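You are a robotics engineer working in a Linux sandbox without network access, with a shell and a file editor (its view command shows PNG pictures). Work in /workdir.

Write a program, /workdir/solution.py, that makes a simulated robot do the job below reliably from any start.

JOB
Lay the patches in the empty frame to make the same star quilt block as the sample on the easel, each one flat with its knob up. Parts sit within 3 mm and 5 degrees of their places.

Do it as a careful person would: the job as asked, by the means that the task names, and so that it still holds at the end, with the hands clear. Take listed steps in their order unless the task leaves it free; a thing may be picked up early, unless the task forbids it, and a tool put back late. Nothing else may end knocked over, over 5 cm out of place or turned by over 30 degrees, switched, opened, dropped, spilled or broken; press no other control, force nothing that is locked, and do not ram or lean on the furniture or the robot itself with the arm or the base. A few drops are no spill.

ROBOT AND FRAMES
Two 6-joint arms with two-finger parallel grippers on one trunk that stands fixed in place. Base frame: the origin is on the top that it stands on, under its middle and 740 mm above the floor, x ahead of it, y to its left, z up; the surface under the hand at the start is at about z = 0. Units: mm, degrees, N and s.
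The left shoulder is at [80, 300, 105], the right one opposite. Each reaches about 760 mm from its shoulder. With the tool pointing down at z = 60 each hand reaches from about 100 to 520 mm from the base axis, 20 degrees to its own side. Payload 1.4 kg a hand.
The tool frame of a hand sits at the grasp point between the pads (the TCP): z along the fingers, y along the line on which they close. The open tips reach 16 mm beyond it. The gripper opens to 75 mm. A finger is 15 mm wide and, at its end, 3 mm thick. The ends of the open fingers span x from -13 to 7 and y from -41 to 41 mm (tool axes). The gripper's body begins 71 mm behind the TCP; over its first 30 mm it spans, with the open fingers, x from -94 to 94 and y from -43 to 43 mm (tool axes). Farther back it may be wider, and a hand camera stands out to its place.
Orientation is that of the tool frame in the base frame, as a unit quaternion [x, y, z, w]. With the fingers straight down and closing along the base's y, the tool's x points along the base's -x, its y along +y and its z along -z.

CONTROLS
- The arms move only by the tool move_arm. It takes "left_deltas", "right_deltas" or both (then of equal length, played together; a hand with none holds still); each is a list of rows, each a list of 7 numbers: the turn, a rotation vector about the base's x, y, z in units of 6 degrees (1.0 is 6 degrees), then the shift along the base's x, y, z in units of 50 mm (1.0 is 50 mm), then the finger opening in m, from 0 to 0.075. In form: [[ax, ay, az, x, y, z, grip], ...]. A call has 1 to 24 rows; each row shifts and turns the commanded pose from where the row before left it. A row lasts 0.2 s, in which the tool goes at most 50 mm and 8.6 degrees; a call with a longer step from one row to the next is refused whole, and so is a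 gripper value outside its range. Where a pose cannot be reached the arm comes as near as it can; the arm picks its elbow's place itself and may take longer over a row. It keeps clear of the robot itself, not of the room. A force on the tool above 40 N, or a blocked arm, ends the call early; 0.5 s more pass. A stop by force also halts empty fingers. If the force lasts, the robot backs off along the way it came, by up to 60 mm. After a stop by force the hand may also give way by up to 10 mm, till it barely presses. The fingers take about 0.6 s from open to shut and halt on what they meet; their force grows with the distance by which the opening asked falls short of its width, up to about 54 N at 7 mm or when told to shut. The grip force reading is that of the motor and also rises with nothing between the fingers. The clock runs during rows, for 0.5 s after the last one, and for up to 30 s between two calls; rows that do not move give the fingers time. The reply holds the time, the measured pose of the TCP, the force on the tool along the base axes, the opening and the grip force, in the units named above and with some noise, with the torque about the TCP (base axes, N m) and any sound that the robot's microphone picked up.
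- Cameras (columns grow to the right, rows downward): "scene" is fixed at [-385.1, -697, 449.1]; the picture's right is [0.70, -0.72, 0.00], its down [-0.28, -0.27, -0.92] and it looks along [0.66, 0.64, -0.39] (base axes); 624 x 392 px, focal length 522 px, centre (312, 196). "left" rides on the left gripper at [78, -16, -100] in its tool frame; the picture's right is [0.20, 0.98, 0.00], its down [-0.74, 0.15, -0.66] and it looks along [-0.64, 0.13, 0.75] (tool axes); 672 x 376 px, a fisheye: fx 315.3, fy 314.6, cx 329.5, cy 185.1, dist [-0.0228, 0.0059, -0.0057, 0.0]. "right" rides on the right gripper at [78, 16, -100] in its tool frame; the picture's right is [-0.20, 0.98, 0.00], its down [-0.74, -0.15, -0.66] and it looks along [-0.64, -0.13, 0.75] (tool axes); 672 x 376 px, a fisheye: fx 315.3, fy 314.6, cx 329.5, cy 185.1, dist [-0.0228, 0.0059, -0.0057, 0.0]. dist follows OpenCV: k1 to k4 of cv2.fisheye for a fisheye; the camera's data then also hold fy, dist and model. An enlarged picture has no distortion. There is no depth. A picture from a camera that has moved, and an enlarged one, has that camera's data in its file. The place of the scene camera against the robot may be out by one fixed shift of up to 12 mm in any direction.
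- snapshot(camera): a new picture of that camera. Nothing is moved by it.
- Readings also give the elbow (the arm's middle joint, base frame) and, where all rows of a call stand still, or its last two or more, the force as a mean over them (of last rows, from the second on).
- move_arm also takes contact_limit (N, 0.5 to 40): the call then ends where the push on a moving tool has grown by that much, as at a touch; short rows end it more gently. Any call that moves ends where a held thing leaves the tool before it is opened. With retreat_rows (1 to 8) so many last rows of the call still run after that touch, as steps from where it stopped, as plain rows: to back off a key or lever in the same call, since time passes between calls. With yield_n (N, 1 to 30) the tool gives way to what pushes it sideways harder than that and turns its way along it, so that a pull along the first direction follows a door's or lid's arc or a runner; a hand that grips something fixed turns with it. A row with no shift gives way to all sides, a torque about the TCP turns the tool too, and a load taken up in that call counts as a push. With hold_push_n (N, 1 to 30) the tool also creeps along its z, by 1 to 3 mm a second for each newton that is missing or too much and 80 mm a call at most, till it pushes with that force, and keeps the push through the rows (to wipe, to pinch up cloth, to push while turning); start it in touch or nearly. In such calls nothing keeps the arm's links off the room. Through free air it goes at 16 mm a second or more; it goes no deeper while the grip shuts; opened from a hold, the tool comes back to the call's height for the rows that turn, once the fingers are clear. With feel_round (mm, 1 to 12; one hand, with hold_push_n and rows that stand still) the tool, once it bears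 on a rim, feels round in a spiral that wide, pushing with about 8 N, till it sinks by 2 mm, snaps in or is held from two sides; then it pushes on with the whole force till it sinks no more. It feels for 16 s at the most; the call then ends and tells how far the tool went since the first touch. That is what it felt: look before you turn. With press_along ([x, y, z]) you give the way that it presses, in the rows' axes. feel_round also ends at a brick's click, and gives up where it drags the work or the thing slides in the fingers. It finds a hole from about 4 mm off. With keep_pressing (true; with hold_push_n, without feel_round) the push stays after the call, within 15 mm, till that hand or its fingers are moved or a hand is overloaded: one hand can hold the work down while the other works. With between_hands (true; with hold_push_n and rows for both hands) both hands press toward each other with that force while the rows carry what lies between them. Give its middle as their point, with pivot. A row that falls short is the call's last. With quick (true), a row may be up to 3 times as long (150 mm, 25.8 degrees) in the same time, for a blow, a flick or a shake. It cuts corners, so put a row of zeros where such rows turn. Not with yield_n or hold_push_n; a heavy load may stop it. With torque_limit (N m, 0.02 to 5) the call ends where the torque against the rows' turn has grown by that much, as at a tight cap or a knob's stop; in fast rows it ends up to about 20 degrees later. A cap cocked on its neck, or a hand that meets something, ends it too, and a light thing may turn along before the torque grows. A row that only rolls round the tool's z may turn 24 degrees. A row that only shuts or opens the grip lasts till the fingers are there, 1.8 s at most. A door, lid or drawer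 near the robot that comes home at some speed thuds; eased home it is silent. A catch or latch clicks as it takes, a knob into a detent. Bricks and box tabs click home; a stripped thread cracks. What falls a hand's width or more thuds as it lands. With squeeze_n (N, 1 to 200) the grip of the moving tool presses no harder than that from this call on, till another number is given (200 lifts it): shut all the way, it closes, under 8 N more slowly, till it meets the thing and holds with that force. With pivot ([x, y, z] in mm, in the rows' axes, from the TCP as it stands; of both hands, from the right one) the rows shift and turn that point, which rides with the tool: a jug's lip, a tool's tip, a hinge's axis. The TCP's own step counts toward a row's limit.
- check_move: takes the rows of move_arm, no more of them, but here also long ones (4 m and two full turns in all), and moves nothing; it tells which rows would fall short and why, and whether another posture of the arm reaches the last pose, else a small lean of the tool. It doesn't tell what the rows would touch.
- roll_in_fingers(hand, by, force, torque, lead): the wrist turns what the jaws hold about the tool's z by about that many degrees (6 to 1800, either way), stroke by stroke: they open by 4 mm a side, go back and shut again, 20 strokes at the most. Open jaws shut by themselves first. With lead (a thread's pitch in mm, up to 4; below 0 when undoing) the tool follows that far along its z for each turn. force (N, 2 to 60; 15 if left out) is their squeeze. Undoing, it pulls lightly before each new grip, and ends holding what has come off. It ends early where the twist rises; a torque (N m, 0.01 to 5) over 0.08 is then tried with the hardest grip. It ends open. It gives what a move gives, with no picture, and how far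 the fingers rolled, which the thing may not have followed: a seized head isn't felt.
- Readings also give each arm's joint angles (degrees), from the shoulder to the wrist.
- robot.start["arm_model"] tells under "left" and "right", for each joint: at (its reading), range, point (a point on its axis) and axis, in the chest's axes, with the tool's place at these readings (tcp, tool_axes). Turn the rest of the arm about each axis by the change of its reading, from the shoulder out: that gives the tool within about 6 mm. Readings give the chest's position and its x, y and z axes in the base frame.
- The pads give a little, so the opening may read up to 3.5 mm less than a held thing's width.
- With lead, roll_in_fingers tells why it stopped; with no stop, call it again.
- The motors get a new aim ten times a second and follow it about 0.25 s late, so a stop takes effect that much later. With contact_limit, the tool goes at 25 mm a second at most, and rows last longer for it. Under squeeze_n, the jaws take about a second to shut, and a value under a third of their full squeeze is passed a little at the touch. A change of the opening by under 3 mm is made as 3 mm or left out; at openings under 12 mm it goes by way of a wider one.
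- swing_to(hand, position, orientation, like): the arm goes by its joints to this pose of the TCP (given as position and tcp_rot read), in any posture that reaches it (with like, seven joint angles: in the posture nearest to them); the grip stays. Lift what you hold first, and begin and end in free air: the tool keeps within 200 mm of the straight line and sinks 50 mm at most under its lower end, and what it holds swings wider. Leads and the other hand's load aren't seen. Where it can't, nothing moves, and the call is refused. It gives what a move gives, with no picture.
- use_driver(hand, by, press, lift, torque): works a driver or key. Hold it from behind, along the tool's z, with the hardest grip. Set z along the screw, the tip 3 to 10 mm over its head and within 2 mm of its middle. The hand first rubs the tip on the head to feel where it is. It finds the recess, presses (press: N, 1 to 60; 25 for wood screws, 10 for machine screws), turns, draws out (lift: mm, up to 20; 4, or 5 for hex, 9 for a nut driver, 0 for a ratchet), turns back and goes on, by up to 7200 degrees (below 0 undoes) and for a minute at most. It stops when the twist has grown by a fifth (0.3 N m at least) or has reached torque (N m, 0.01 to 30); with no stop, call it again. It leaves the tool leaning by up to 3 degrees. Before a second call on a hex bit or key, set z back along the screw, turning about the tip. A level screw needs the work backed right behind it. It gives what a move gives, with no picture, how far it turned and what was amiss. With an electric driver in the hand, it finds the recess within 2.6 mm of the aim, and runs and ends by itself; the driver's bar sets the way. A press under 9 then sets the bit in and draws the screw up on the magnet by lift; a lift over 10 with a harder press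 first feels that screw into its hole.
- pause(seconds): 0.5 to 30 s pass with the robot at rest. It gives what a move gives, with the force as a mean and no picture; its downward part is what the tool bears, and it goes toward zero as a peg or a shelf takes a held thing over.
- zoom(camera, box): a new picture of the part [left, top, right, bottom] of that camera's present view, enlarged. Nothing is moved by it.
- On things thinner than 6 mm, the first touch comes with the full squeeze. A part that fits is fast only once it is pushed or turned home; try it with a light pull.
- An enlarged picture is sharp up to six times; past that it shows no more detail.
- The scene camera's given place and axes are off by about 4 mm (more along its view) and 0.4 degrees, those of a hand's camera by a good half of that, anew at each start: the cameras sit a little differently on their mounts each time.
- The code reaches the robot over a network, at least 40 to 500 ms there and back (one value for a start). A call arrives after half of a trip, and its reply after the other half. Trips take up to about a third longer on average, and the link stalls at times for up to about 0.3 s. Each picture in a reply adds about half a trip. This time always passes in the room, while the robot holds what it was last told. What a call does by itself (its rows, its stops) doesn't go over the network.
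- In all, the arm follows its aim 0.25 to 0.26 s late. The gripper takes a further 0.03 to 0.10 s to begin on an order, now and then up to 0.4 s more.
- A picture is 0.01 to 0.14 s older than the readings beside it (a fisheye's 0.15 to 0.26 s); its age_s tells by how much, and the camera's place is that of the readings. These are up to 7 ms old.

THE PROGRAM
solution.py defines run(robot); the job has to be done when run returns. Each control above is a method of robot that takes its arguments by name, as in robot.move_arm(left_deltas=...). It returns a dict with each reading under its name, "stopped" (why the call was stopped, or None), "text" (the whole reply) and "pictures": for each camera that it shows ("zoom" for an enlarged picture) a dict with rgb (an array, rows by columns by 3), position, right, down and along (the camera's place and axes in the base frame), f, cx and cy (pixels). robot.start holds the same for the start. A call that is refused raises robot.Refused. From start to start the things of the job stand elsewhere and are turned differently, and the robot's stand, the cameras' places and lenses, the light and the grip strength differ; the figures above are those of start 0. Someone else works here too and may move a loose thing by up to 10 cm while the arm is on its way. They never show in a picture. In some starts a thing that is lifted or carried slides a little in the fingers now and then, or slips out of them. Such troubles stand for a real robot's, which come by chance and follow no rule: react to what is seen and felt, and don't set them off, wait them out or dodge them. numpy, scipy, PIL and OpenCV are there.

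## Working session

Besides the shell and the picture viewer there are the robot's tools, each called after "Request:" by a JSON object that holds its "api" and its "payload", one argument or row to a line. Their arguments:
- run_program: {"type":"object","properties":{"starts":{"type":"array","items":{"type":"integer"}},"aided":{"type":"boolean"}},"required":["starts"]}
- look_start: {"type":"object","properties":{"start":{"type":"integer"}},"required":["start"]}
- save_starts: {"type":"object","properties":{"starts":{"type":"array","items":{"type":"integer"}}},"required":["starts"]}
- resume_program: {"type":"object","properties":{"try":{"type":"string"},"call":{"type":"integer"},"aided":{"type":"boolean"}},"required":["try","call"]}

Start 0 reads:
time_s: 0.0
left_position: [397.3, 297.2, 114.0]
left_tcp_rot: [0.0, 1.0, -0.002, -0.012]
left_force: [0.0, -0.1, 0.5]
left_ft_torque: [0.0, 0.0, -0.01]
left_grip_width: 74.9
left_grasp_force: 0.1
left_joint angles: [0.4, 25.7, 0.0, 75.7, 79.9, 89.8, 0.3]
left_elbow: [195.0, 299.0, 343.0]
right_position: [397.6, -296.9, 121.2]
right_tcp_rot: [0.0, 1.0, 0.002, -0.014]
right_force: [-1.0, -0.1, -0.1]
right_ft_torque: [0.01, -0.03, -0.02]
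right_grip_width: 74.9
right_grasp_force: 0.1
right_joint angles: [0.4, 26.3, 0.0, 73.3, 82.0, 89.8, 0.4]
right_elbow: [197.0, -299.1, 341.9]
chest position: [-0.0, 0.1, 104.9]
chest axes: [[1.0, 0.0, 0.0], [0.0, 1.0, 0.0], [0.0, 0.0, 1.0]]
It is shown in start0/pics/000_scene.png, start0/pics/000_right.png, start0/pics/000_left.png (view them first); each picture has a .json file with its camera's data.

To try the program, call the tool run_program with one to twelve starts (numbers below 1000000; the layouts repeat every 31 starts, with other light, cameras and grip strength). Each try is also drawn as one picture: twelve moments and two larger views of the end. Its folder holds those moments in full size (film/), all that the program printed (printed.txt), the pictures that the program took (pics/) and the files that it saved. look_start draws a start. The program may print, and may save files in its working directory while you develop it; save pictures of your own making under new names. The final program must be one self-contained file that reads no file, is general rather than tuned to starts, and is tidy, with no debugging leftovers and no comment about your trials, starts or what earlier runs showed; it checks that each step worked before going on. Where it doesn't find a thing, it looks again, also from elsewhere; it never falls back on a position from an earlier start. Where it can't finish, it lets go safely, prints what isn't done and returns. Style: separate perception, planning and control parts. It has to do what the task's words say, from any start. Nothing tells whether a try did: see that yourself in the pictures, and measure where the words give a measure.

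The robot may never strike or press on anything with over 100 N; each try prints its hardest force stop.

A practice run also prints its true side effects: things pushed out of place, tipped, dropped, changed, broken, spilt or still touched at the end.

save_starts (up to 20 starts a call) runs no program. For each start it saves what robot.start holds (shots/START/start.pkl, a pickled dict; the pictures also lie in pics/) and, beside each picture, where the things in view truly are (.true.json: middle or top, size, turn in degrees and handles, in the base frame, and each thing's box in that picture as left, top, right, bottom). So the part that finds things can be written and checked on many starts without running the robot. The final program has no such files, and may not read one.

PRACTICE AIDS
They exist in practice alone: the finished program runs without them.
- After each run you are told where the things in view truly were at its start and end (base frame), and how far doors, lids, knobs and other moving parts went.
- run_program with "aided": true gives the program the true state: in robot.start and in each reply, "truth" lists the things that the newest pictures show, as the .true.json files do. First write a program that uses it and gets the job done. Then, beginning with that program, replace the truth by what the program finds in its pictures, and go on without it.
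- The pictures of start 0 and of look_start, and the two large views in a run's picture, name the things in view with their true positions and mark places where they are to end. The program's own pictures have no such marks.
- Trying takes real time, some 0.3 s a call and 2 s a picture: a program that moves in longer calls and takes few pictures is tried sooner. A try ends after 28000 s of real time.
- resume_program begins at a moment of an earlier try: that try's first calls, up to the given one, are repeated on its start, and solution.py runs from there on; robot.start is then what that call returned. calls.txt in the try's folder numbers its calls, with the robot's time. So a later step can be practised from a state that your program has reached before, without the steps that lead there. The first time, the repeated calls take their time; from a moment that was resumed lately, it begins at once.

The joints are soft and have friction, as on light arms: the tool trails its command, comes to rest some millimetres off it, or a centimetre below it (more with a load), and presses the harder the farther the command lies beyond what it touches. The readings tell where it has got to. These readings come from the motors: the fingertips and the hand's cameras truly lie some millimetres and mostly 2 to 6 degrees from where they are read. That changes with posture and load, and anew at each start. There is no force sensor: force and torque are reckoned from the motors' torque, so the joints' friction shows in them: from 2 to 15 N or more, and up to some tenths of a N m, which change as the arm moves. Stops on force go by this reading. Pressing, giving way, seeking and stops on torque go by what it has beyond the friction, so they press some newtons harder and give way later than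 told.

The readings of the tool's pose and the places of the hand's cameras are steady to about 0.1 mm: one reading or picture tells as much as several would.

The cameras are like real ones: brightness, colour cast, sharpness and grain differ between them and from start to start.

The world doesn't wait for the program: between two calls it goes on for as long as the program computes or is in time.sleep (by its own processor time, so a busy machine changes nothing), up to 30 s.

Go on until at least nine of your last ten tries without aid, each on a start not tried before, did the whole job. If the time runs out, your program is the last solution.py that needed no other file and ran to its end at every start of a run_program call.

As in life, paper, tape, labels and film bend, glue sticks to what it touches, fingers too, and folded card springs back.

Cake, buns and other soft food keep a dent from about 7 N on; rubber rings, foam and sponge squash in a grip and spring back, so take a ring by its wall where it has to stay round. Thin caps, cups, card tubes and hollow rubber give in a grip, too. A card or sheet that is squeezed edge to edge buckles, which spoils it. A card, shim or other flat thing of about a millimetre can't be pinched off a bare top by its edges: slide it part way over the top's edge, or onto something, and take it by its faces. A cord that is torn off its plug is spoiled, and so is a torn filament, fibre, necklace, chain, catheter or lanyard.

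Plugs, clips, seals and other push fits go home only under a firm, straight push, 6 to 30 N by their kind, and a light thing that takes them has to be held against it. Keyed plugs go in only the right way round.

```bash
cd /workdir; ls -laR . | head -50; cat start0/pics/*.json; nproc; free -g; python3 -c "import cv2, scipy, numpy; print(cv2.__version__, scipy.__version__, numpy.__version__)"
```

```text
.:
total 16
drwxr-xr-x  4 agent agent 4096 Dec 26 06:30 .
drwxr-xr-x 22 root  root  4096 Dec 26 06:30 ..
drwxr-xr-x  2 agent agent 4096 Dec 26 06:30 pics
drwxr-xr-x  3 agent agent 4096 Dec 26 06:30 start0

./pics:
total 8
drwxr-xr-x 2 agent agent 4096 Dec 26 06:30 .
drwxr-xr-x 4 agent agent 4096 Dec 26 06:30 ..

./start0:
total 12
drwxr-xr-x 3 agent agent 4096 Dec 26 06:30 .
drwxr-xr-x 4 agent agent 4096 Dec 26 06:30 ..
drwxr-xr-x 2 agent agent 4096 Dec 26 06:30 pics

./start0/pics:
total 1064
drwxr-xr-x 2 agent agent   4096 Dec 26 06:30 .
drwxr-xr-x 3 agent agent   4096 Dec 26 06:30 ..
-rw-r--r-- 1 agent agent    268 Jan  1  1970 000_left.json
-rw-r--r-- 1 agent agent 358520 Jan  1  1970 000_left.png
-rw-r--r-- 1 agent agent    269 Jan  1  1970 000_right.json
-rw-r--r-- 1 agent agent 309380 Jan  1  1970 000_right.png
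-rw-r--r-- 1 agent agent    195 Jan  1  1970 000_scene.json
-rw-r--r-- 1 agent agent 397142 Jan  1  1970 000_scene.png
{"position": [321.3, 281.5, 216.6], "right": [-0.2051, 0.9787, 0.0022], "down": [0.7521, 0.1562, 0.6403], "along": [0.6263, 0.1329, -0.7681], "f": 315.3, "cx": 329.5, "cy": 185.1, "fy": 314.6, "dist": [-0.0228, 0.0059, -0.0057, 0.0], "model": "fisheye", "age_s": 0.24}{"position": [322.7, -281.0, 223.8], "right": [0.2008, 0.9797, -0.0012], "down": [0.756, -0.1541, 0.6362], "along": [0.623, -0.1286, -0.7716], "f": 315.3, "cx": 329.5, "cy": 185.1, "fy": 314.6, "dist": [-0.0228, 0.0059, -0.0057, 0.0], "model": "fisheye", "age_s": 0.22}{"position": [-385.1, -697.0, 449.1], "right": [0.6959, -0.7181, 0.0], "down": [-0.2772, -0.2686, -0.9225], "along": [0.6625, 0.642, -0.386], "f": 521.5, "cx": 312.0, "cy": 196.0, "age_s": 0.106}2
               total        used        free      shared  buff/cache   available
Mem:               3           0           3           0           0           3
Swap:              0           0           0
4.12.0 1.16.1 2.3.5
```

View /workdir/start0/pics/000_scene.png

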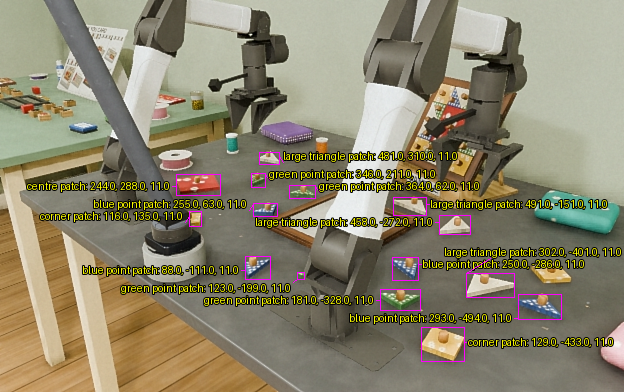

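View /workdir/start0/pics/000_right.png

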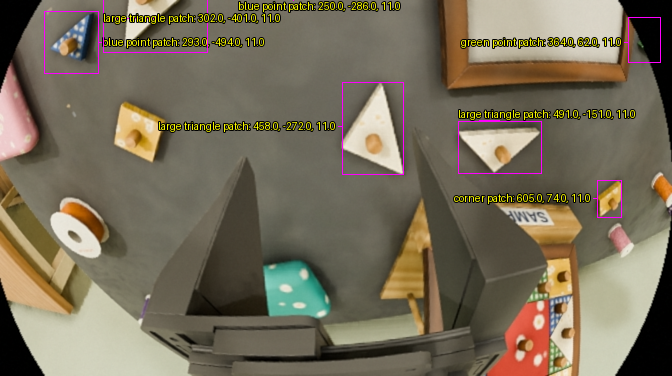

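View /workdir/start0/pics/000_left.png

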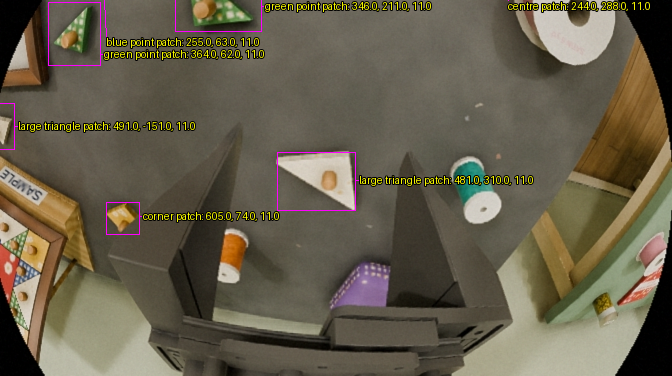

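Request:
{"api": "save_starts", "payload": {
  "starts": [0,1,2,3,4,5,6,7,8,9,10,11,12,13,14,15,16,17,18,19]
}}

```text
shots/0: start.pkl, pics/000_scene.true.json, pics/000_right.true.json, pics/000_left.true.json
shots/1: start.pkl, pics/000_scene.true.json, pics/000_right.true.json, pics/000_left.true.json
shots/2: start.pkl, pics/000_scene.true.json, pics/000_right.true.json, pics/000_left.true.json
shots/3: start.pkl, pics/000_scene.true.json, pics/000_right.true.json, pics/000_left.true.json
shots/4: start.pkl, pics/000_scene.true.json, pics/000_right.true.json, pics/000_left.true.json
shots/5: start.pkl, pics/000_scene.true.json, pics/000_right.true.json, pics/000_left.true.json
shots/6: start.pkl, pics/000_scene.true.json, pics/000_right.true.json, pics/000_left.true.json
shots/7: start.pkl, pics/000_scene.true.json, pics/000_right.true.json, pics/000_left.true.json
shots/8: start.pkl, pics/000_scene.true.json, pics/000_right.true.json, pics/000_left.true.json
shots/9: start.pkl, pics/000_scene.true.json, pics/000_right.true.json, pics/000_left.true.json
shots/10: start.pkl, pics/000_scene.true.json, pics/000_right.true.json, pics/000_left.true.json
shots/11: start.pkl, pics/000_scene.true.json, pics/000_right.true.json, pics/000_left.true.json
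shots/12: start.pkl, pics/000_scene.true.json, pics/000_right.true.json, pics/000_left.true.json
shots/13: start.pkl, pics/000_scene.true.json, pics/000_right.true.json, pics/000_left.true.json
shots/14: start.pkl, pics/000_scene.true.json, pics/000_right.true.json, pics/000_left.true.json
shots/15: start.pkl, pics/000_scene.true.json, pics/000_right.true.json, pics/000_left.true.json
shots/16: start.pkl, pics/000_scene.true.json, pics/000_right.true.json, pics/000_left.true.json
shots/17: start.pkl, pics/000_scene.true.json, pics/000_right.true.json, pics/000_left.true.json
shots/18: start.pkl, pics/000_scene.true.json, pics/000_right.true.json, pics/000_left.true.json
shots/19: start.pkl, pics/000_scene.true.json, pics/000_right.true.json, pics/000_left.true.json
```

Request:
{"api": "look_start", "payload": {
  "start": 1
}}

```text
time_s: 0.0
left_position: [398.3, 296.6, 113.6]
left_tcp_rot: [0.001, 1.0, -0.002, -0.009]
left_force: [-1.3, 0.3, -0.2]
left_ft_torque: [0.01, -0.02, -0.01]
left_grip_width: 74.9
left_grasp_force: 0.0
left_joint angles: [0.4, 25.7, 0.0, 75.7, 79.6, 89.8, 0.3]
left_elbow: [195.0, 298.6, 343.0]
right_position: [397.9, -297.3, 120.5]
right_tcp_rot: [-0.001, 1.0, 0.003, -0.014]
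right_force: [-0.3, 0.9, -0.4]
right_ft_torque: [-0.01, 0.05, -0.03]
right_grip_width: 74.9
right_grasp_force: 0.1
right_joint angles: [0.3, 26.3, 0.0, 73.4, 81.9, 89.7, 0.2]
right_elbow: [197.1, -299.0, 342.0]
chest position: [0.1, 0.1, 105.1]
chest axes: [[1.0, 0.0, 0.0], [0.0, 1.0, 0.0], [0.0, 0.0, 1.0]]
pictures: runs/002_start1/pics/000_scene.png, runs/002_start1/pics/000_right.png, runs/002_start1/pics/000_left.png
```

Request:
{"api": "save_starts", "payload": {
  "starts": [20,21,22,23,24,25,26,27,28,29,30]
}}

```text
shots/20: start.pkl, pics/000_scene.true.json, pics/000_right.true.json, pics/000_left.true.json
shots/21: start.pkl, pics/000_scene.true.json, pics/000_right.true.json, pics/000_left.true.json
shots/22: start.pkl, pics/000_scene.true.json, pics/000_right.true.json, pics/000_left.true.json
shots/23: start.pkl, pics/000_scene.true.json, pics/000_right.true.json, pics/000_left.true.json
shots/24: start.pkl, pics/000_scene.true.json, pics/000_right.true.json, pics/000_left.true.json
shots/25: start.pkl, pics/000_scene.true.json, pics/000_right.true.json, pics/000_left.true.json
shots/26: start.pkl, pics/000_scene.true.json, pics/000_right.true.json, pics/000_left.true.json
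shots/27: start.pkl, pics/000_scene.true.json, pics/000_right.true.json, pics/000_left.true.json
shots/28: start.pkl, pics/000_scene.true.json, pics/000_right.true.json, pics/000_left.true.json
shots/29: start.pkl, pics/000_scene.true.json, pics/000_right.true.json, pics/000_left.true.json
shots/30: start.pkl, pics/000_scene.true.json, pics/000_right.true.json, pics/000_left.true.json
```

```bash
cd /workdir; ls shots/0 shots/0/pics; cat shots/0/pics/000_scene.true.json; echo; cat shots/0/pics/000_right.true.json; python3 -c "
import pickle
s=pickle.load(open('shots/0/start.pkl','rb'))
for k,v in s.items():
    if k=='pictures':
        for c,p in v.items(): print(c,{a:(b.shape if a=='rgb' else b) for a,b in p.items()})
    else: print(k,repr(v))
"
```

```text
shots/0:
pics
start.pkl

shots/0/pics:
000_left.json
000_left.png
000_left.true.json
000_right.json
000_right.png
000_right.true.json
000_scene.json
000_scene.png
000_scene.true.json
{"time_s": 0.0, "things": [{"name": "centre patch", "centre": [244.0, 288.0, 11.0], "size": [89.0, 89.0, 22.0], "yaw": -117.0, "tilt": 0, "foot_top_z": [0.0, 22.0], "box": [176, 174, 220, 195]}, {"name": "blue point patch", "centre": [88.0, -111.0, 11.0], "size": [43.0, 43.0, 22.0], "yaw": -122.0, "tilt": 0, "foot_top_z": [0.0, 22.0], "box": [245, 256, 270, 279]}, {"name": "blue point patch", "centre": [293.0, -494.0, 11.0], "size": [43.0, 43.0, 22.0], "yaw": 140.0, "tilt": 0, "foot_top_z": [0.0, 22.0], "box": [518, 294, 561, 319]}, {"name": "blue point patch", "centre": [255.0, 63.0, 11.0], "size": [43.0, 43.0, 22.0], "yaw": 38.0, "tilt": 0, "foot_top_z": [0.0, 22.0], "box": [253, 203, 277, 216]}, {"name": "blue point patch", "centre": [250.0, -286.0, 11.0], "size": [43.0, 43.0, 22.0], "yaw": 117.0, "tilt": 0, "foot_top_z": [0.0, 22.0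], "box": [392, 257, 418, 280]}, {"name": "green point patch", "centre": [123.0, -199.0, 11.0], "size": [43.0, 43.0, 22.0], "yaw": 55.0, "tilt": 0, "foot_top_z": [0.0, 22.0], "box": [297, 272, 304, 279]}, {"name": "green point patch", "centre": [346.0, 211.0, 11.0], "size": [43.0, 43.0, 22.0], "yaw": 9.0, "tilt": 0, "foot_top_z": [0.0, 22.0], "box": [251, 173, 265, 187]}, {"name": "green point patch", "centre": [364.0, 62.0, 11.0], "size": [43.0, 43.0, 22.0], "yaw": 74.0, "tilt": 0, "foot_top_z": [0.0, 22.0], "box": [289, 185, 315, 198]}, {"name": "green point patch", "centre": [181.0, -328.0, 11.0], "size": [43.0, 43.0, 22.0], "yaw": -97.0, "tilt": 0, "foot_top_z": [0.0, 22.0], "box": [380, 289, 420, 310]}, {"name": "large triangle patch", "centre": [481.0, 310.0, 11.0], "size": [86.0, 44.0, 22.0], "yaw": -118.0, "tilt": 0, "foot_top_z": [0.0, 22.0], "box": [259, 152, 279, 164]}, {"name": "large triangle patch", "centre": [458.0, -272.0, 11.0], "size": [86.0, 44.0, 22.0], "yaw": 8.0, "tilt": 0, "foot_top_z": [0.0, 22.0], "box": [439, 215, 470, 234]}, {"name": "large triangle patch", "centre": [302.0, -401.0, 11.0], "size": [86.0, 44.0, 22.0], "yaw": 152.0, "tilt": 0, "foot_top_z": [0.0, 22.0], "box": [466, 273, 514, 297]}, {"name": "large triangle patch", "centre": [491.0, -151.0, 11.0], "size": [86.0, 44.0, 22.0], "yaw": 86.0, "tilt": 0, "foot_top_z": [0.0, 22.0], "box": [393, 197, 426, 215]}, {"name": "corner patch", "centre": [129.0, -433.0, 11.0], "size": [44.0, 44.0, 22.0], "yaw": 12.0, "tilt": 0, "foot_top_z": [0.0, 22.0], "box": [421, 327, 464, 361]}, {"name": "corner patch", "centre": [116.0, 135.0, 11.0], "size": [44.0, 44.0, 22.0], "yaw": 141.0, "tilt": 0, "foot_top_z": [0.0, 22.0], "box": [189, 211, 201, 226]}, {"name": "corner patch", "centre": [605.0, 74.0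, 11.0], "size": [44.0, 44.0, 22.0], "yaw": 30.0, "tilt": 0, "foot_top_z": [0.0, 22.0]}]}
{"time_s": 0.0, "things": [{"name": "centre patch", "centre": [244.0, 288.0, 11.0], "size": [89.0, 89.0, 22.0], "yaw": -117.0, "tilt": 0, "foot_top_z": [0.0, 22.0]}, {"name": "blue point patch", "centre": [88.0, -111.0, 11.0], "size": [43.0, 43.0, 22.0], "yaw": -122.0, "tilt": 0, "foot_top_z": [0.0, 22.0]}, {"name": "blue point patch", "centre": [293.0, -494.0, 11.0], "size": [43.0, 43.0, 22.0], "yaw": 140.0, "tilt": 0, "foot_top_z": [0.0, 22.0], "box": [44, 11, 98, 73]}, {"name": "blue point patch", "centre": [255.0, 63.0, 11.0], "size": [43.0, 43.0, 22.0], "yaw": 38.0, "tilt": 0, "foot_top_z": [0.0, 22.0]}, {"name": "blue point patch", "centre": [250.0, -286.0, 11.0], "size": [43.0, 43.0, 22.0], "yaw": 117.0, "tilt": 0, "foot_top_z": [0.0, 22.0], "box": [238, -130, 349, -77]}, {"name": "green point patch", "centre": [123.0, -199.0, 11.0], "size": [43.0, 43.0, 22.0], "yaw": 55.0, "tilt": 0, "foot_top_z": [0.0, 22.0]}, {"name": "green point patch", "centre": [346.0, 211.0, 11.0], "size": [43.0, 43.0, 22.0], "yaw": 9.0, "tilt": 0, "foot_top_z": [0.0, 22.0]}, {"name": "green point patch", "centre": [364.0, 62.0, 11.0], "size": [43.0, 43.0, 22.0], "yaw": 74.0, "tilt": 0, "foot_top_z": [0.0, 22.0], "box": [628, 17, 660, 62]}, {"name": "green point patch", "centre": [181.0, -328.0, 11.0], "size": [43.0, 43.0, 22.0], "yaw": -97.0, "tilt": 0, "foot_top_z": [0.0, 22.0]}, {"name": "large triangle patch", "centre": [481.0, 310.0, 11.0], "size": [86.0, 44.0, 22.0], "yaw": -118.0, "tilt": 0, "foot_top_z": [0.0, 22.0]}, {"name": "large triangle patch", "centre": [458.0, -272.0, 11.0], "size": [86.0, 44.0, 22.0], "yaw": 8.0, "tilt": 0, "foot_top_z": [0.0, 22.0], "box": [342, 82, 403, 174]}, {"name":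 "large triangle patch", "centre": [302.0, -401.0, 11.0], "size": [86.0, 44.0, 22.0], "yaw": 152.0, "tilt": 0, "foot_top_z": [0.0, 22.0], "box": [103, -81, 207, 52]}, {"name": "large triangle patch", "centre": [491.0, -151.0, 11.0], "size": [86.0, 44.0, 22.0], "yaw": 86.0, "tilt": 0, "foot_top_z": [0.0, 22.0], "box": [458, 121, 541, 173]}, {"name": "corner patch", "centre": [129.0, -433.0, 11.0], "size": [44.0, 44.0, 22.0], "yaw": 12.0, "tilt": 0, "foot_top_z": [0.0, 22.0]}, {"name": "corner patch", "centre": [116.0, 135.0, 11.0], "size": [44.0, 44.0, 22.0], "yaw": 141.0, "tilt": 0, "foot_top_z": [0.0, 22.0]}, {"name": "corner patch", "centre": [605.0, 74.0, 11.0], "size": [44.0, 44.0, 22.0], "yaw": 30.0, "tilt": 0, "foot_top_z": [0.0, 22.0], "box": [597, 180, 621, 217]}]}stopped None
text 'time_s: 0.0\nleft_position: [397.3, 297.2, 114.0]\nleft_tcp_rot: [0.0, 1.0, -0.002, -0.012]\nleft_force: [0.0, -0.1, 0.5]\nleft_ft_torque: [0.0, 0.0, -0.01]\nleft_grip_width: 74.9\nleft_grasp_force: 0.1\nleft_joint angles: [0.4, 25.7, 0.0, 75.7, 79.9, 89.8, 0.3]\nleft_elbow: [195.0, 299.0, 343.0]\nright_position: [397.6, -296.9, 121.2]\nright_tcp_rot: [0.0, 1.0, 0.002, -0.014]\nright_force: [-1.0, -0.1, -0.1]\nright_ft_torque: [0.01, -0.03, -0.02]\nright_grip_width: 74.9\nright_grasp_force: 0.1\nright_joint angles: [0.4, 26.3, 0.0, 73.3, 82.0, 89.8, 0.4]\nright_elbow: [197.0, -299.1, 341.9]\nchest position: [-0.0, 0.1, 104.9]\nchest axes: [[1.0, 0.0, 0.0], [0.0, 1.0, 0.0], [0.0, 0.0, 1.0]]'
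time_s 0.0
left_position [397.3, 297.2, 114.0]
left_tcp_rot [0.0, 1.0, -0.002, -0.012]
left_force [0.0, -0.1, 0.5]
left_ft_torque [0.0, 0.0, -0.01]
left_grip_width 74.9
left_grasp_force 0.1
left_joint angles [0.4, 25.7, 0.0, 75.7, 79.9, 89.8, 0.3]
left_elbow [195.0, 299.0, 343.0]
right_position [397.6, -296.9, 121.2]
right_tcp_rot [0.0, 1.0, 0.002, -0.014]
right_force [-1.0, -0.1, -0.1]
right_ft_torque [0.01, -0.03, -0.02]
right_grip_width 74.9
right_grasp_force 0.1
right_joint angles [0.4, 26.3, 0.0, 73.3, 82.0, 89.8, 0.4]
right_elbow [197.0, -299.1, 341.9]
chest position [-0.0, 0.1, 104.9]
chest axes [[1.0, 0.0, 0.0], [0.0, 1.0, 0.0], [0.0, 0.0, 1.0]]
scene {'position': array([-385.1, -697. ,  449.1]), 'right': array([ 0.6959, -0.7181,  0.    ]), 'down': array([-0.2772, -0.2686, -0.9225]), 'along': array([ 0.6625,  0.642 , -0.386 ]), 'f': 521.5, 'cx': 312.0, 'cy': 196.0, 'age_s': 0.106, 'rgb': (392, 624, 3)}
right {'position': array([ 322.7, -281. ,  223.8]), 'right': array([ 0.2008,  0.9797, -0.0012]), 'down': array([ 0.756 , -0.1541,  0.6362]), 'along': array([ 0.623 , -0.1286, -0.7716]), 'f': 315.3, 'cx': 329.5, 'cy': 185.1, 'fy': 314.6, 'dist': array([-0.0228,  0.0059, -0.0057,  0.    ]), 'model': 'fisheye', 'age_s': 0.22, 'rgb': (376, 672, 3)}
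left {'position': array([321.3, 281.5, 216.6]), 'right': array([-0.2051,  0.9787,  0.0022]), 'down': array([0.7521, 0.1562, 0.6403]), 'along': array([ 0.6263,  0.1329, -0.7681]), 'f': 315.3, 'cx': 329.5, 'cy': 185.1, 'fy': 314.6, 'dist': array([-0.0228,  0.0059, -0.0057,  0.    ]), 'model': 'fisheye', 'age_s': 0.24, 'rgb': (376, 672, 3)}
arm_model {'left': {'at': [0.36, 25.71, 0.0, 75.73, 79.85, 89.83, 0.34], 'range': [[-148.0, 173.0], [-88.0, 118.0], [0.0, 0.0], [2.0, 175.0], [-88.0, 88.0], [2.0, 178.0], [-118.0, 118.0]], 'point': [[60.0, 300.0, -40.9], [80.0, 299.9, 0.0], [80.0, 299.9, 0.0], [194.5, 299.1, 237.9], [446.6, 297.6, 248.1], [484.4, 297.4, 173.2], [444.1, 297.5, 138.8]], 'axis': [[0.0, 0.0, -1.0], [0.0062, 1.0, 0.0], [0.0, 0.0, 0.0], [0.0062, 1.0, 0.0], [0.0062, 1.0, 0.0], [0.9997, -0.0062, -0.0225], [0.0225, 0.0028, 0.9997]], 'slides': [False, False, False, False, False, False, False], 'tcp': [397.2, 297.2, 8.9], 'tool_axes': [[-0.9997, 0.0002, 0.0225], [0.0002, 1.0, -0.0028], [-0.0225, -0.0028, -0.9997]]}, 'right': {'at': [0.37, 26.26, 0.0, 73.33, 82.0, 89.8, 0.38], 'range': [[-148.0, 173.0], [-88.0, 118.0], [0.0, 0.0], [2.0, 175.0], [-88.0, 88.0], [2.0, 178.0], [-118.0, 118.0]], 'point': [[60.0, -300.0, -40.9], [80.0, -299.8, 0.0], [80.0, -299.8, 0.0], [196.8, -299.1, 236.8], [448.4, -297.4, 255.1], [485.8, -297.2, 180.1], [445.3, -297.4, 145.9]], 'axis': [[0.0, 0.0, 1.0], [-0.0065, 1.0, 0.0], [0.0, 0.0, 0.0], [-0.0065, 1.0, 0.0], [-0.0065, 1.0, 0.0], [-0.9996, -0.0065, 0.0277], [-0.0277, 0.0033, -0.9996]], 'slides': [False, False, False, False, False, False, False], 'tcp': [397.7, -296.9, 16.2], 'tool_axes': [[-0.9996, 0.0001, 0.0277], [0.0002, 1.0, 0.0033], [-0.0277, 0.0033, -0.9996]]}}
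```

View /workdir/runs/002_start1/pics/000_scene.png

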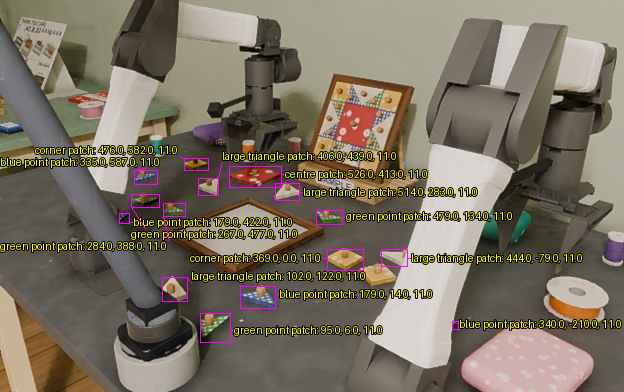

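```bash
cd /workdir; mkdir -p dev; cat > dev/mont.py <<'E'
import pickle,cv2,numpy as np,sys
for k in range(0,31,6):
    ims=[]
    for i in range(k,min(k+6,31)):
        s=pickle.load(open(f'shots/{i}/start.pkl','rb'))
        im=s['pictures']['scene']['rgb'][:,:,::-1].copy() if 'pictures' in s else None
        im=cv2.resize(im,(780,490),interpolation=cv2.INTER_CUBIC)
        cv2.putText(im,str(i),(5,25),0,0.9,(0,0,255),2)
        ims.append(im)
    while len(ims)<6: ims.append(ims[0]*0)
    cv2.imwrite(f'dev/m{k}.jpg',np.vstack([np.hstack(ims[i:i+2]) for i in (0,2,4)]),[1,90])
E
python3 dev/mont.py; python3 -c "
import json,pickle
for i in range(31):
    t=json.load(open(f'/workdir/shots/{i}/pics/000_scene.true.json'))['things']
    s=pickle.load(open(f'/workdir/shots/{i}/start.pkl','rb'))
    from collections import Counter
    print(i,len(t),dict(Counter(x['name'] for x in t)), s['pictures']['scene']['position'],s['pictures']['scene']['along'],s['pictures']['scene']['f'],s['pictures']['left']['f'])
"
```

```text
0 16 {'centre patch': 1, 'blue point patch': 4, 'green point patch': 4, 'large triangle patch': 4, 'corner patch': 3} [-385.1 -697.   449.1] [ 0.6625  0.642  -0.386 ] 521.5 315.3
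1 16 {'centre patch': 1, 'blue point patch': 4, 'green point patch': 4, 'large triangle patch': 4, 'corner patch': 3} [-272.5 -514.1  478.3] [ 0.6749  0.6274 -0.3884] 538.5 315.3
2 16 {'centre patch': 1, 'blue point patch': 4, 'green point patch': 4, 'large triangle patch': 4, 'corner patch': 3} [-456.2 1052.8  399.5] [ 0.6562 -0.7245 -0.2109] 538.5 315.3
3 16 {'centre patch': 1, 'blue point patch': 4, 'green point patch': 3, 'large triangle patch': 4, 'corner patch': 4} [-418.3 1012.1  425.7] [ 0.6043 -0.7569 -0.249 ] 538.5 315.3
4 16 {'centre patch': 1, 'blue point patch': 3, 'green point patch': 4, 'large triangle patch': 4, 'corner patch': 4} [ -83.2 -942.3  315.5] [ 0.4807  0.8351 -0.2673] 538.5 315.3
5 16 {'centre patch': 1, 'blue point patch': 4, 'green point patch': 4, 'large triangle patch': 4, 'corner patch': 3} [  184.3 -1462.9   439.4] [ 0.0627  0.9614 -0.2679] 538.5 315.3
6 16 {'centre patch': 1, 'blue point patch': 3, 'green point patch': 4, 'large triangle patch': 4, 'corner patch': 4} [ -617.4 -1467.8   701.5] [ 0.54    0.7609 -0.3597] 538.5 315.3
7 16 {'centre patch': 1, 'blue point patch': 4, 'green point patch': 4, 'large triangle patch': 4, 'corner patch': 3} [-36.4 829.7 335.2] [ 0.4524 -0.8476 -0.2773] 538.5 315.3
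8 16 {'centre patch': 1, 'blue point patch': 4, 'green point patch': 4, 'large triangle patch': 4, 'corner patch': 3} [-557.8  824.8  568.7] [ 0.6598 -0.6621 -0.3555] 538.5 315.3
9 16 {'centre patch': 1, 'blue point patch': 4, 'green point patch': 4, 'large triangle patch': 4, 'corner patch': 3} [ -96.8 -818.5  478.2] [ 0.4148  0.8081 -0.4182] 518.7 315.3
10 16 {'centre patch': 1, 'blue point patch': 4, 'green point patch': 4, 'large triangle patch': 4, 'corner patch': 3} [-301.3  571.1  427.8] [ 0.6367 -0.6817 -0.3604] 522.4 315.3
11 16 {'centre patch': 1, 'blue point patch': 4, 'green point patch': 4, 'large triangle patch': 4, 'corner patch': 3} [ -261.3 -1078.3   328.9] [ 0.5559  0.7892 -0.2611] 490.6 315.3
12 16 {'centre patch': 1, 'blue point patch': 4, 'green point patch': 4, 'large triangle patch': 4, 'corner patch': 3} [ 10.1 623.9 894.7] [ 0.3665 -0.5102 -0.7781] 498.7 315.3
13 16 {'centre patch': 1, 'blue point patch': 3, 'green point patch': 4, 'large triangle patch': 4, 'corner patch': 4} [-171.2 1221.4  539.3] [ 0.3462 -0.8698 -0.3516] 538.5 315.3
14 16 {'centre patch': 1, 'blue point patch': 2, 'green point patch': 2, 'large triangle patch': 4, 'corner patch': 4, 'thread spool': 1, 'ribbon reel': 1, 'empty frame': 1} [-1414.4 -2182.6  1217.3] [ 0.611   0.6907 -0.3869] 538.5 315.3
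15 16 {'centre patch': 1, 'blue point patch': 4, 'green point patch': 4, 'large triangle patch': 3, 'corner patch': 3, 'thread spool': 1} [-139.2 1136.8  471.7] [ 0.4024 -0.8596 -0.3148] 538.5 315.3
16 16 {'centre patch': 1, 'blue point patch': 4, 'green point patch': 4, 'large triangle patch': 4, 'corner patch': 3} [ -128.4 -1212.2   472.8] [ 0.3761  0.8725 -0.312 ] 538.5 315.3
17 16 {'centre patch': 1, 'blue point patch': 4, 'green point patch': 4, 'large triangle patch': 4, 'corner patch': 3} [-44.7 899.4 523.7] [ 0.3721 -0.7883 -0.49  ] 538.5 315.3
18 16 {'centre patch': 1, 'blue point patch': 4, 'green point patch': 4, 'large triangle patch': 4, 'corner patch': 3} [ -405.6 -1264.4   560.6] [ 0.5594  0.7359 -0.3815] 538.5 315.3
19 16 {'centre patch': 1, 'blue point patch': 3, 'green point patch': 4, 'large triangle patch': 4, 'corner patch': 4} [ -453.4 -1762.3   783.5] [ 0.4     0.8359 -0.376 ] 538.5 315.3
20 16 {'centre patch': 1, 'blue point patch': 4, 'green point patch': 4, 'large triangle patch': 4, 'corner patch': 3} [ -605.5 -1210.5   512.9] [ 0.6341  0.7094 -0.3079] 538.5 315.3
21 16 {'centre patch': 1, 'blue point patch': 4, 'green point patch': 4, 'large triangle patch': 4, 'corner patch': 3} [  170.9 -1062.5   545.7] [ 0.138   0.8492 -0.5097] 430.3 315.3
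22 16 {'centre patch': 1, 'blue point patch': 4, 'green point patch': 4, 'large triangle patch': 4, 'corner patch': 3} [-430.  1373.8  582.4] [ 0.4548 -0.8465 -0.2769] 538.5 315.3
23 16 {'centre patch': 1, 'blue point patch': 4, 'green point patch': 4, 'large triangle patch': 4, 'corner patch': 3} [-209.8  626.4  448.8] [ 0.5498 -0.7364 -0.3942] 493.0 315.3
24 16 {'centre patch': 1, 'blue point patch': 4, 'green point patch': 3, 'large triangle patch': 4, 'corner patch': 4} [-423.  1050.7  638.8] [ 0.5483 -0.7199 -0.4256] 538.5 315.3
25 16 {'centre patch': 1, 'blue point patch': 4, 'green point patch': 4, 'large triangle patch': 4, 'corner patch': 3} [ -335.6 -1462.2   441.3] [ 0.4662  0.8523 -0.2371] 538.5 315.3
26 16 {'centre patch': 1, 'blue point patch': 3, 'green point patch': 4, 'large triangle patch': 4, 'corner patch': 4} [ -679.4 -1425.1   701.5] [ 0.5863  0.7247 -0.3619] 538.5 315.3
27 16 {'centre patch': 1, 'blue point patch': 4, 'green point patch': 4, 'large triangle patch': 4, 'corner patch': 3} [ -588.8 -1104.2   536.5] [ 0.6561  0.687  -0.3122] 538.5 315.3
28 16 {'centre patch': 1, 'blue point patch': 4, 'green point patch': 4, 'large triangle patch': 4, 'corner patch': 3} [-344.6 -842.3  428.9] [ 0.668   0.6383 -0.3824] 497.3 315.3
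29 16 {'centre patch': 1, 'blue point patch': 4, 'green point patch': 3, 'large triangle patch': 4, 'corner patch': 4} [-883.  1404.8  560.1] [ 0.6603 -0.7114 -0.2406] 538.5 315.3
30 16 {'centre patch': 1, 'blue point patch': 4, 'green point patch': 4, 'large triangle patch': 4, 'corner patch': 3} [-399.  -754.6  469.1] [ 0.6373  0.6849 -0.3532] 489.8 315.3
```

View /workdir/dev/m0.jpg

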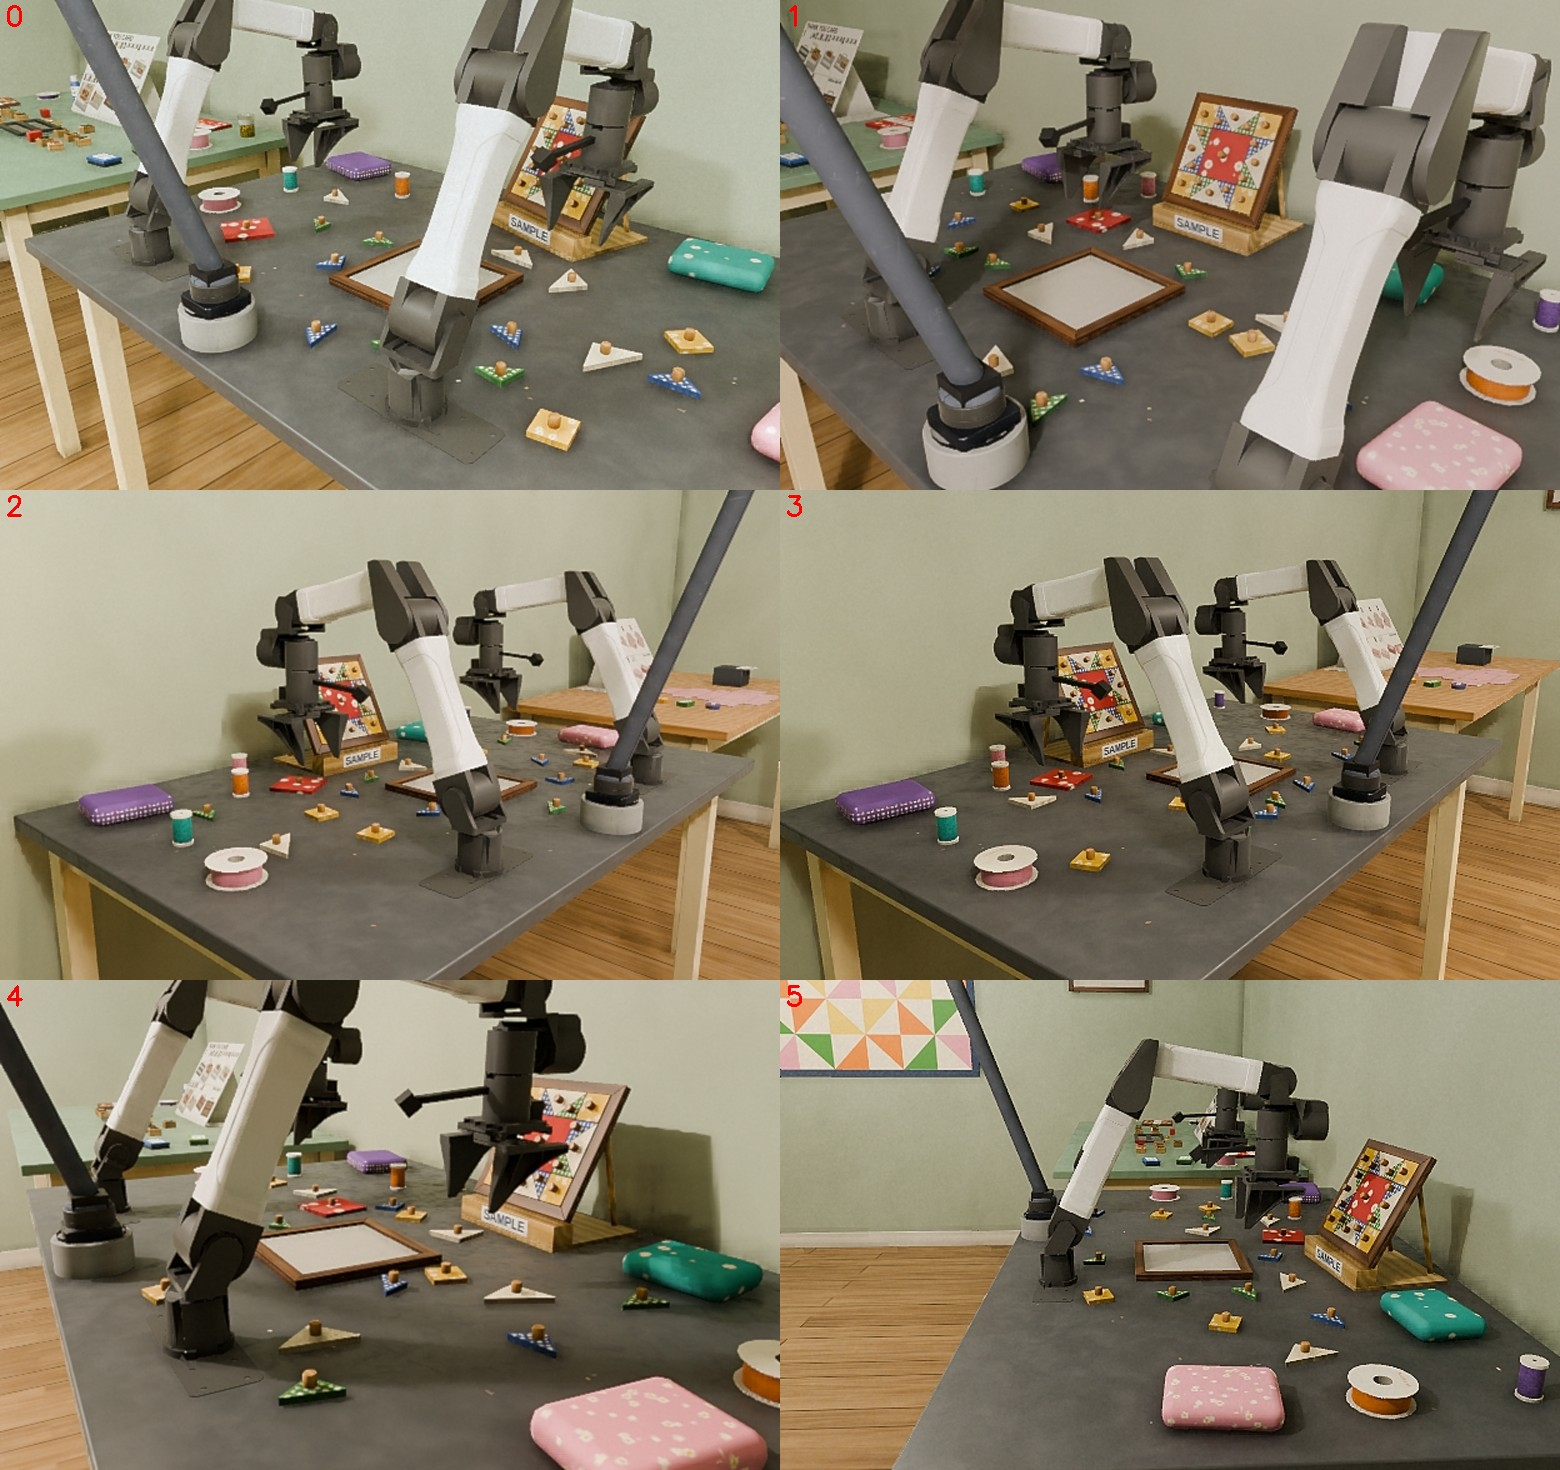

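View /workdir/dev/m12.jpg

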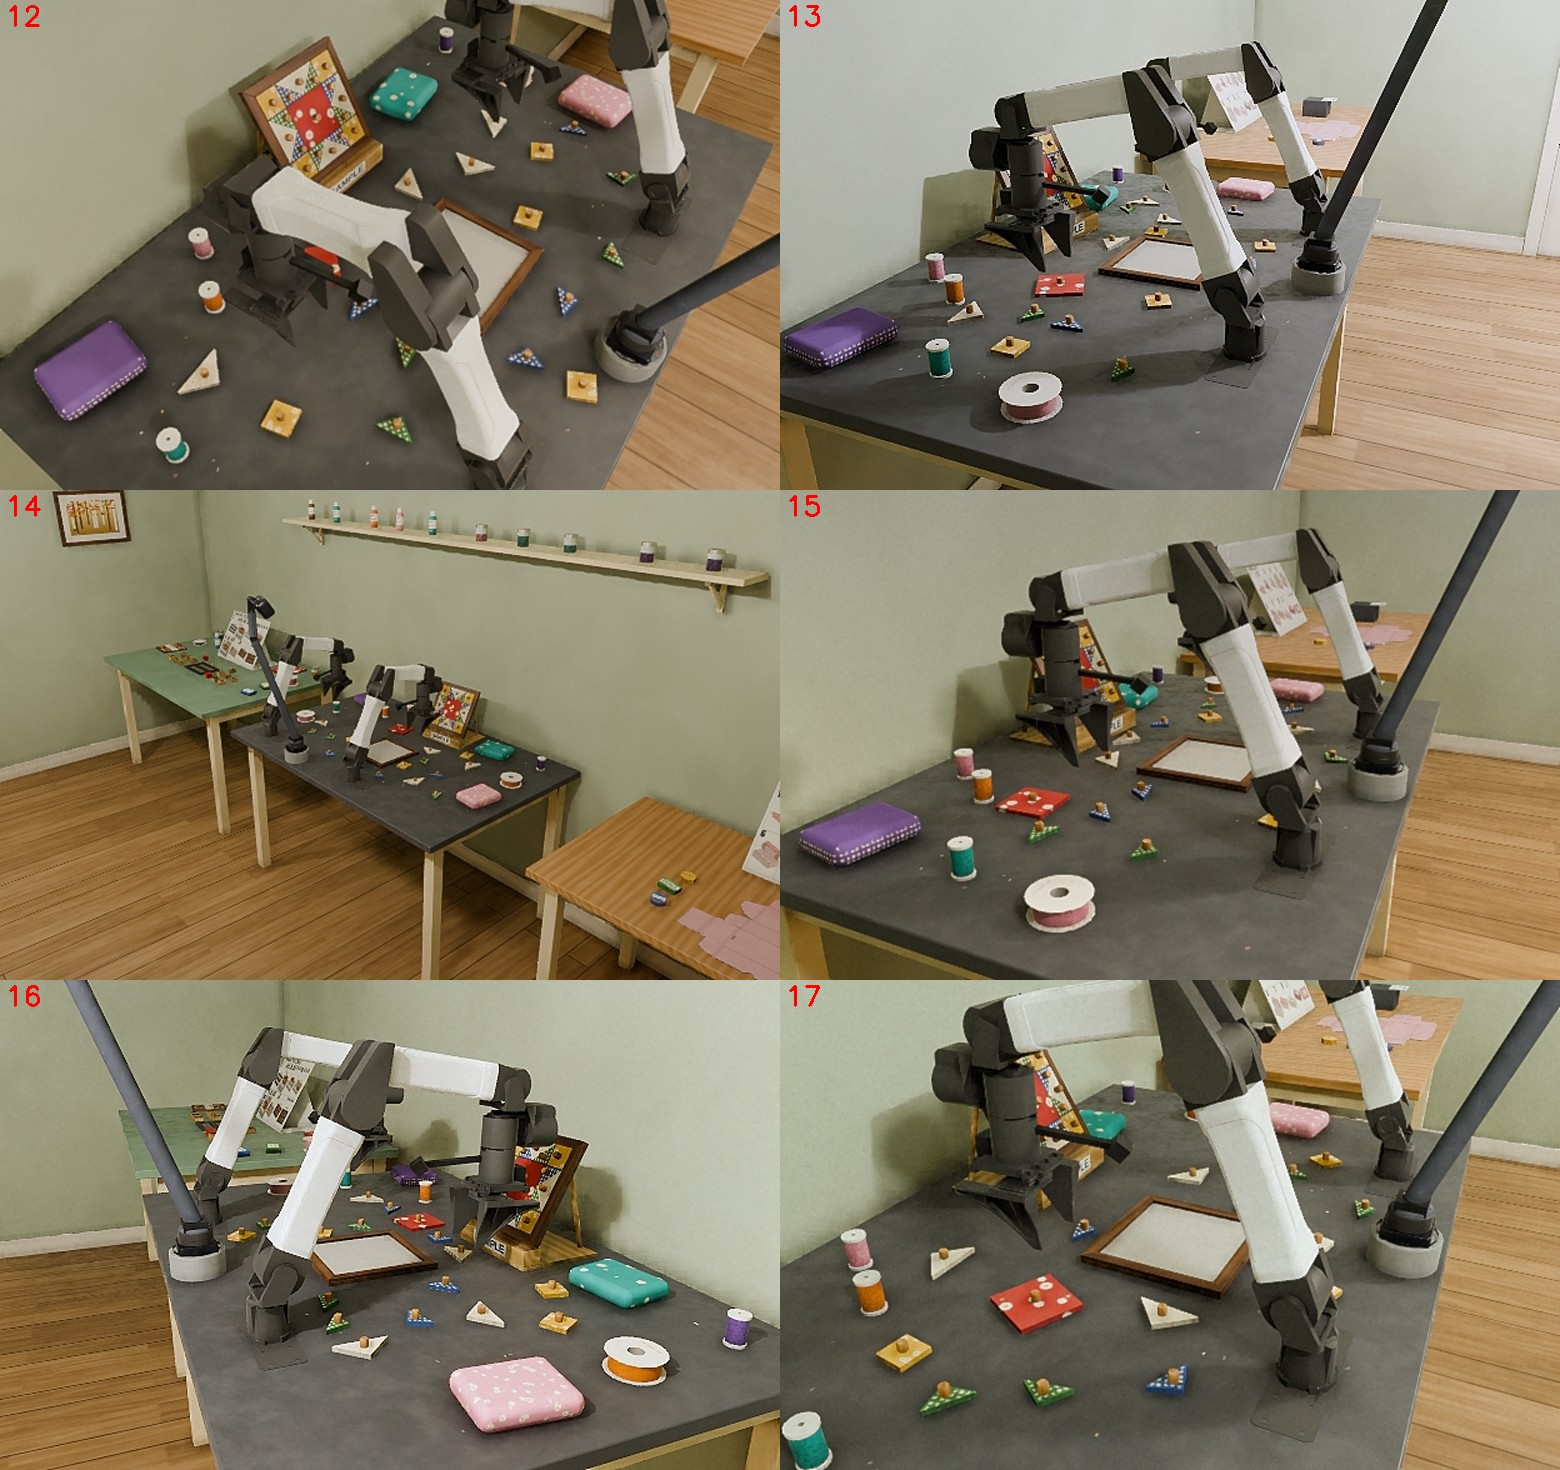

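```bash
cd /workdir; python3 -c "
import json,pickle,numpy as np
names={}
P=[]
for i in range(31):
    al={}
    for c in ('scene','left','right'):
        t=json.load(open(f'/workdir/shots/{i}/pics/000_{c}.true.json'))['things']
        for x in t: al[(x['name'],tuple(x['centre']))]=x
    for k,x in al.items():
        if 'patch' not in x['name']: print(i,x)
        else: P.append((i,x['name'],*x['centre'][:2],x['tilt']))
    print(i,len(al),end='; ')
import matplotlib; matplotlib.use('Agg')
import matplotlib.pyplot as plt
col={'centre patch':'r','blue point patch':'b','green point patch':'g','large triangle patch':'k','corner patch':'y'}
plt.figure(figsize=(12,7))
for p in P: plt.plot(-p[3],p[2],'o',color=col[p[1]])
plt.axis('equal');plt.grid();plt.savefig('dev/pos.png')
print(set(p[4] for p in P))
"; pip list 2>/dev/null
```

```text
0 16; 1 16; 2 16; 3 16; 4 16; 5 16; 6 16; 7 16; 8 16; 9 16; 10 16; 11 16; 12 16; 13 16; 14 {'name': 'thread spool', 'centre': [460.0, 330.0, 25.0], 'size': [32.0, 30.0, 50.0], 'yaw': -90.0, 'tilt': 0, 'foot_top_z': [0.0, 50.0]}
14 {'name': 'ribbon reel', 'centre': [290.0, 350.0, 14.0], 'size': [84.0, 84.0, 28.0], 'yaw': -90.0, 'tilt': 0, 'foot_top_z': [0.0, 28.0]}
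14 {'name': 'empty frame', 'centre': [310.0, -200.0, 7.0], 'size': [217.0, 217.0, 14.0], 'yaw': -90.0, 'tilt': 0, 'foot_top_z': [0.0, 14.0], 'box': [230, -158, 661, 145]}
14 16; 15 {'name': 'thread spool', 'centre': [600.0, 320.0, 25.0], 'size': [32.0, 30.0, 50.0], 'yaw': -90.0, 'tilt': 0, 'foot_top_z': [0.0, 50.0], 'box': [672, 159, 676, 169]}
15 16; 16 16; 17 16; 18 16; 19 16; 20 16; 21 16; 22 16; 23 16; 24 16; 25 16; 26 16; 27 16; 28 16; 29 16; 30 16; Traceback (most recent call last):
  File "<string>", line 14, in <module>
    import matplotlib; matplotlib.use('Agg')
    ^^^^^^^^^^^^^^^^^
ModuleNotFoundError: No module named 'matplotlib'
```

```bash
cd /workdir; pip list 2>/dev/null; python3 -c "
import json,pickle,numpy as np,cv2
P=[]
for i in range(31):
    al={}
    for c in ('scene','left','right'):
        t=json.load(open(f'/workdir/shots/{i}/pics/000_{c}.true.json'))['things']
        for x in t: al[(x['name'],tuple(x['centre']))]=x
    for k,x in al.items():
        if 'patch' in x['name']: P.append((i,x['name'],*x['centre'][:2],x['tilt']))
col={'centre patch':(0,0,255),'blue point patch':(255,0,0),'green point patch':(0,160,0),'large triangle patch':(0,0,0),'corner patch':(0,200,230)}
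im=np.full((800,1500,3),255,np.uint8)
f=lambda x,y:(int(750-y),int(750-x))
for v in range(-700,701,100):
    cv2.line(im,f(0,v),f(750,v),(220,220,220)); cv2.line(im,f(v,-750),f(v,750),(220,220,220))
for p in P: cv2.circle(im,f(p[2],p[3]),5,col[p[1]],-1)
for s in (300,-300):
    cv2.circle(im,f(60,s),30,(0,0,0),2);cv2.circle(im,f(60,s),500,(0,0,0),1)
cv2.imwrite('dev/pos.png',im)
print(set(p[4] for p in P))
for i in range(31):
    Q=np.array([p[2:4] for p in P if p[0]==i]); 
    d=np.minimum(np.hypot(Q[:,0]-60,Q[:,1]-300),np.hypot(Q[:,0]-60,Q[:,1]+300))
    D=np.hypot(*(Q[:,None]-Q[None]).transpose(2,0,1))+np.eye(len(Q))*1e3
    print(i,Q.min(0),Q.max(0),d.min().round(),d.max().round(),D.min().round())
"
```

```text
{0}
0 [  88. -494.] [605. 310.] 119.0 590.0 81.0
1 [  95. -210.] [526. 587.] 170.0 503.0 84.0
2 [ 115. -433.] [560. 448.] 177.0 508.0 96.0
3 [ 134. -459.] [541. 399.] 120.0 530.0 67.0
4 [  61. -469.] [538. 367.] 116.0 529.0 79.0
5 [ 103. -614.] [534. 207.] 118.0 535.0 92.0
6 [  61. -558.] [507. 276.] 177.0 530.0 81.0
7 [  91. -472.] [504. 394.] 107.0 522.0 85.0
8 [ -18. -475.] [552. 319.] 118.0 505.0 81.0
9 [  40. -429.] [504. 449.] 110.0 476.0 84.0
10 [  54. -622.] [495. 177.] 145.0 483.0 73.0
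11 [  90. -696.] [537. 149.] 107.0 588.0 91.0
12 [  33. -438.] [515. 422.] 125.0 483.0 89.0
13 [ 143. -385.] [548. 430.] 164.0 488.0 87.0
14 [ 164. -633.] [553. 244.] 118.0 535.0 93.0
15 [  95. -405.] [519. 392.] 114.0 518.0 98.0
16 [ 112. -440.] [504. 339.] 96.0 526.0 78.0
17 [  87. -359.] [599. 516.] 126.0 539.0 80.0
18 [ 100. -656.] [574. 136.] 178.0 554.0 85.0
19 [ 110. -733.] [534. 152.] 121.0 570.0 96.0
20 [  43. -688.] [539.  89.] 104.0 537.0 79.0
21 [  77. -591.] [603. 185.] 102.0 599.0 89.0
22 [  90. -470.] [619. 298.] 131.0 607.0 69.0
23 [  34. -675.] [475. 161.] 150.0 506.0 74.0
24 [ 123. -441.] [517. 439.] 107.0 506.0 86.0
25 [  74. -730.] [537. 115.] 136.0 609.0 72.0
26 [  63. -554.] [566. 258.] 186.0 583.0 82.0
27 [  61. -635.] [526. 231.] 125.0 549.0 73.0
28 [ 145. -576.] [515. 239.] 103.0 527.0 82.0
29 [ 119. -321.] [548. 567.] 196.0 524.0 78.0
30 [  94. -509.] [508. 335.] 120.0 460.0 89.0
```

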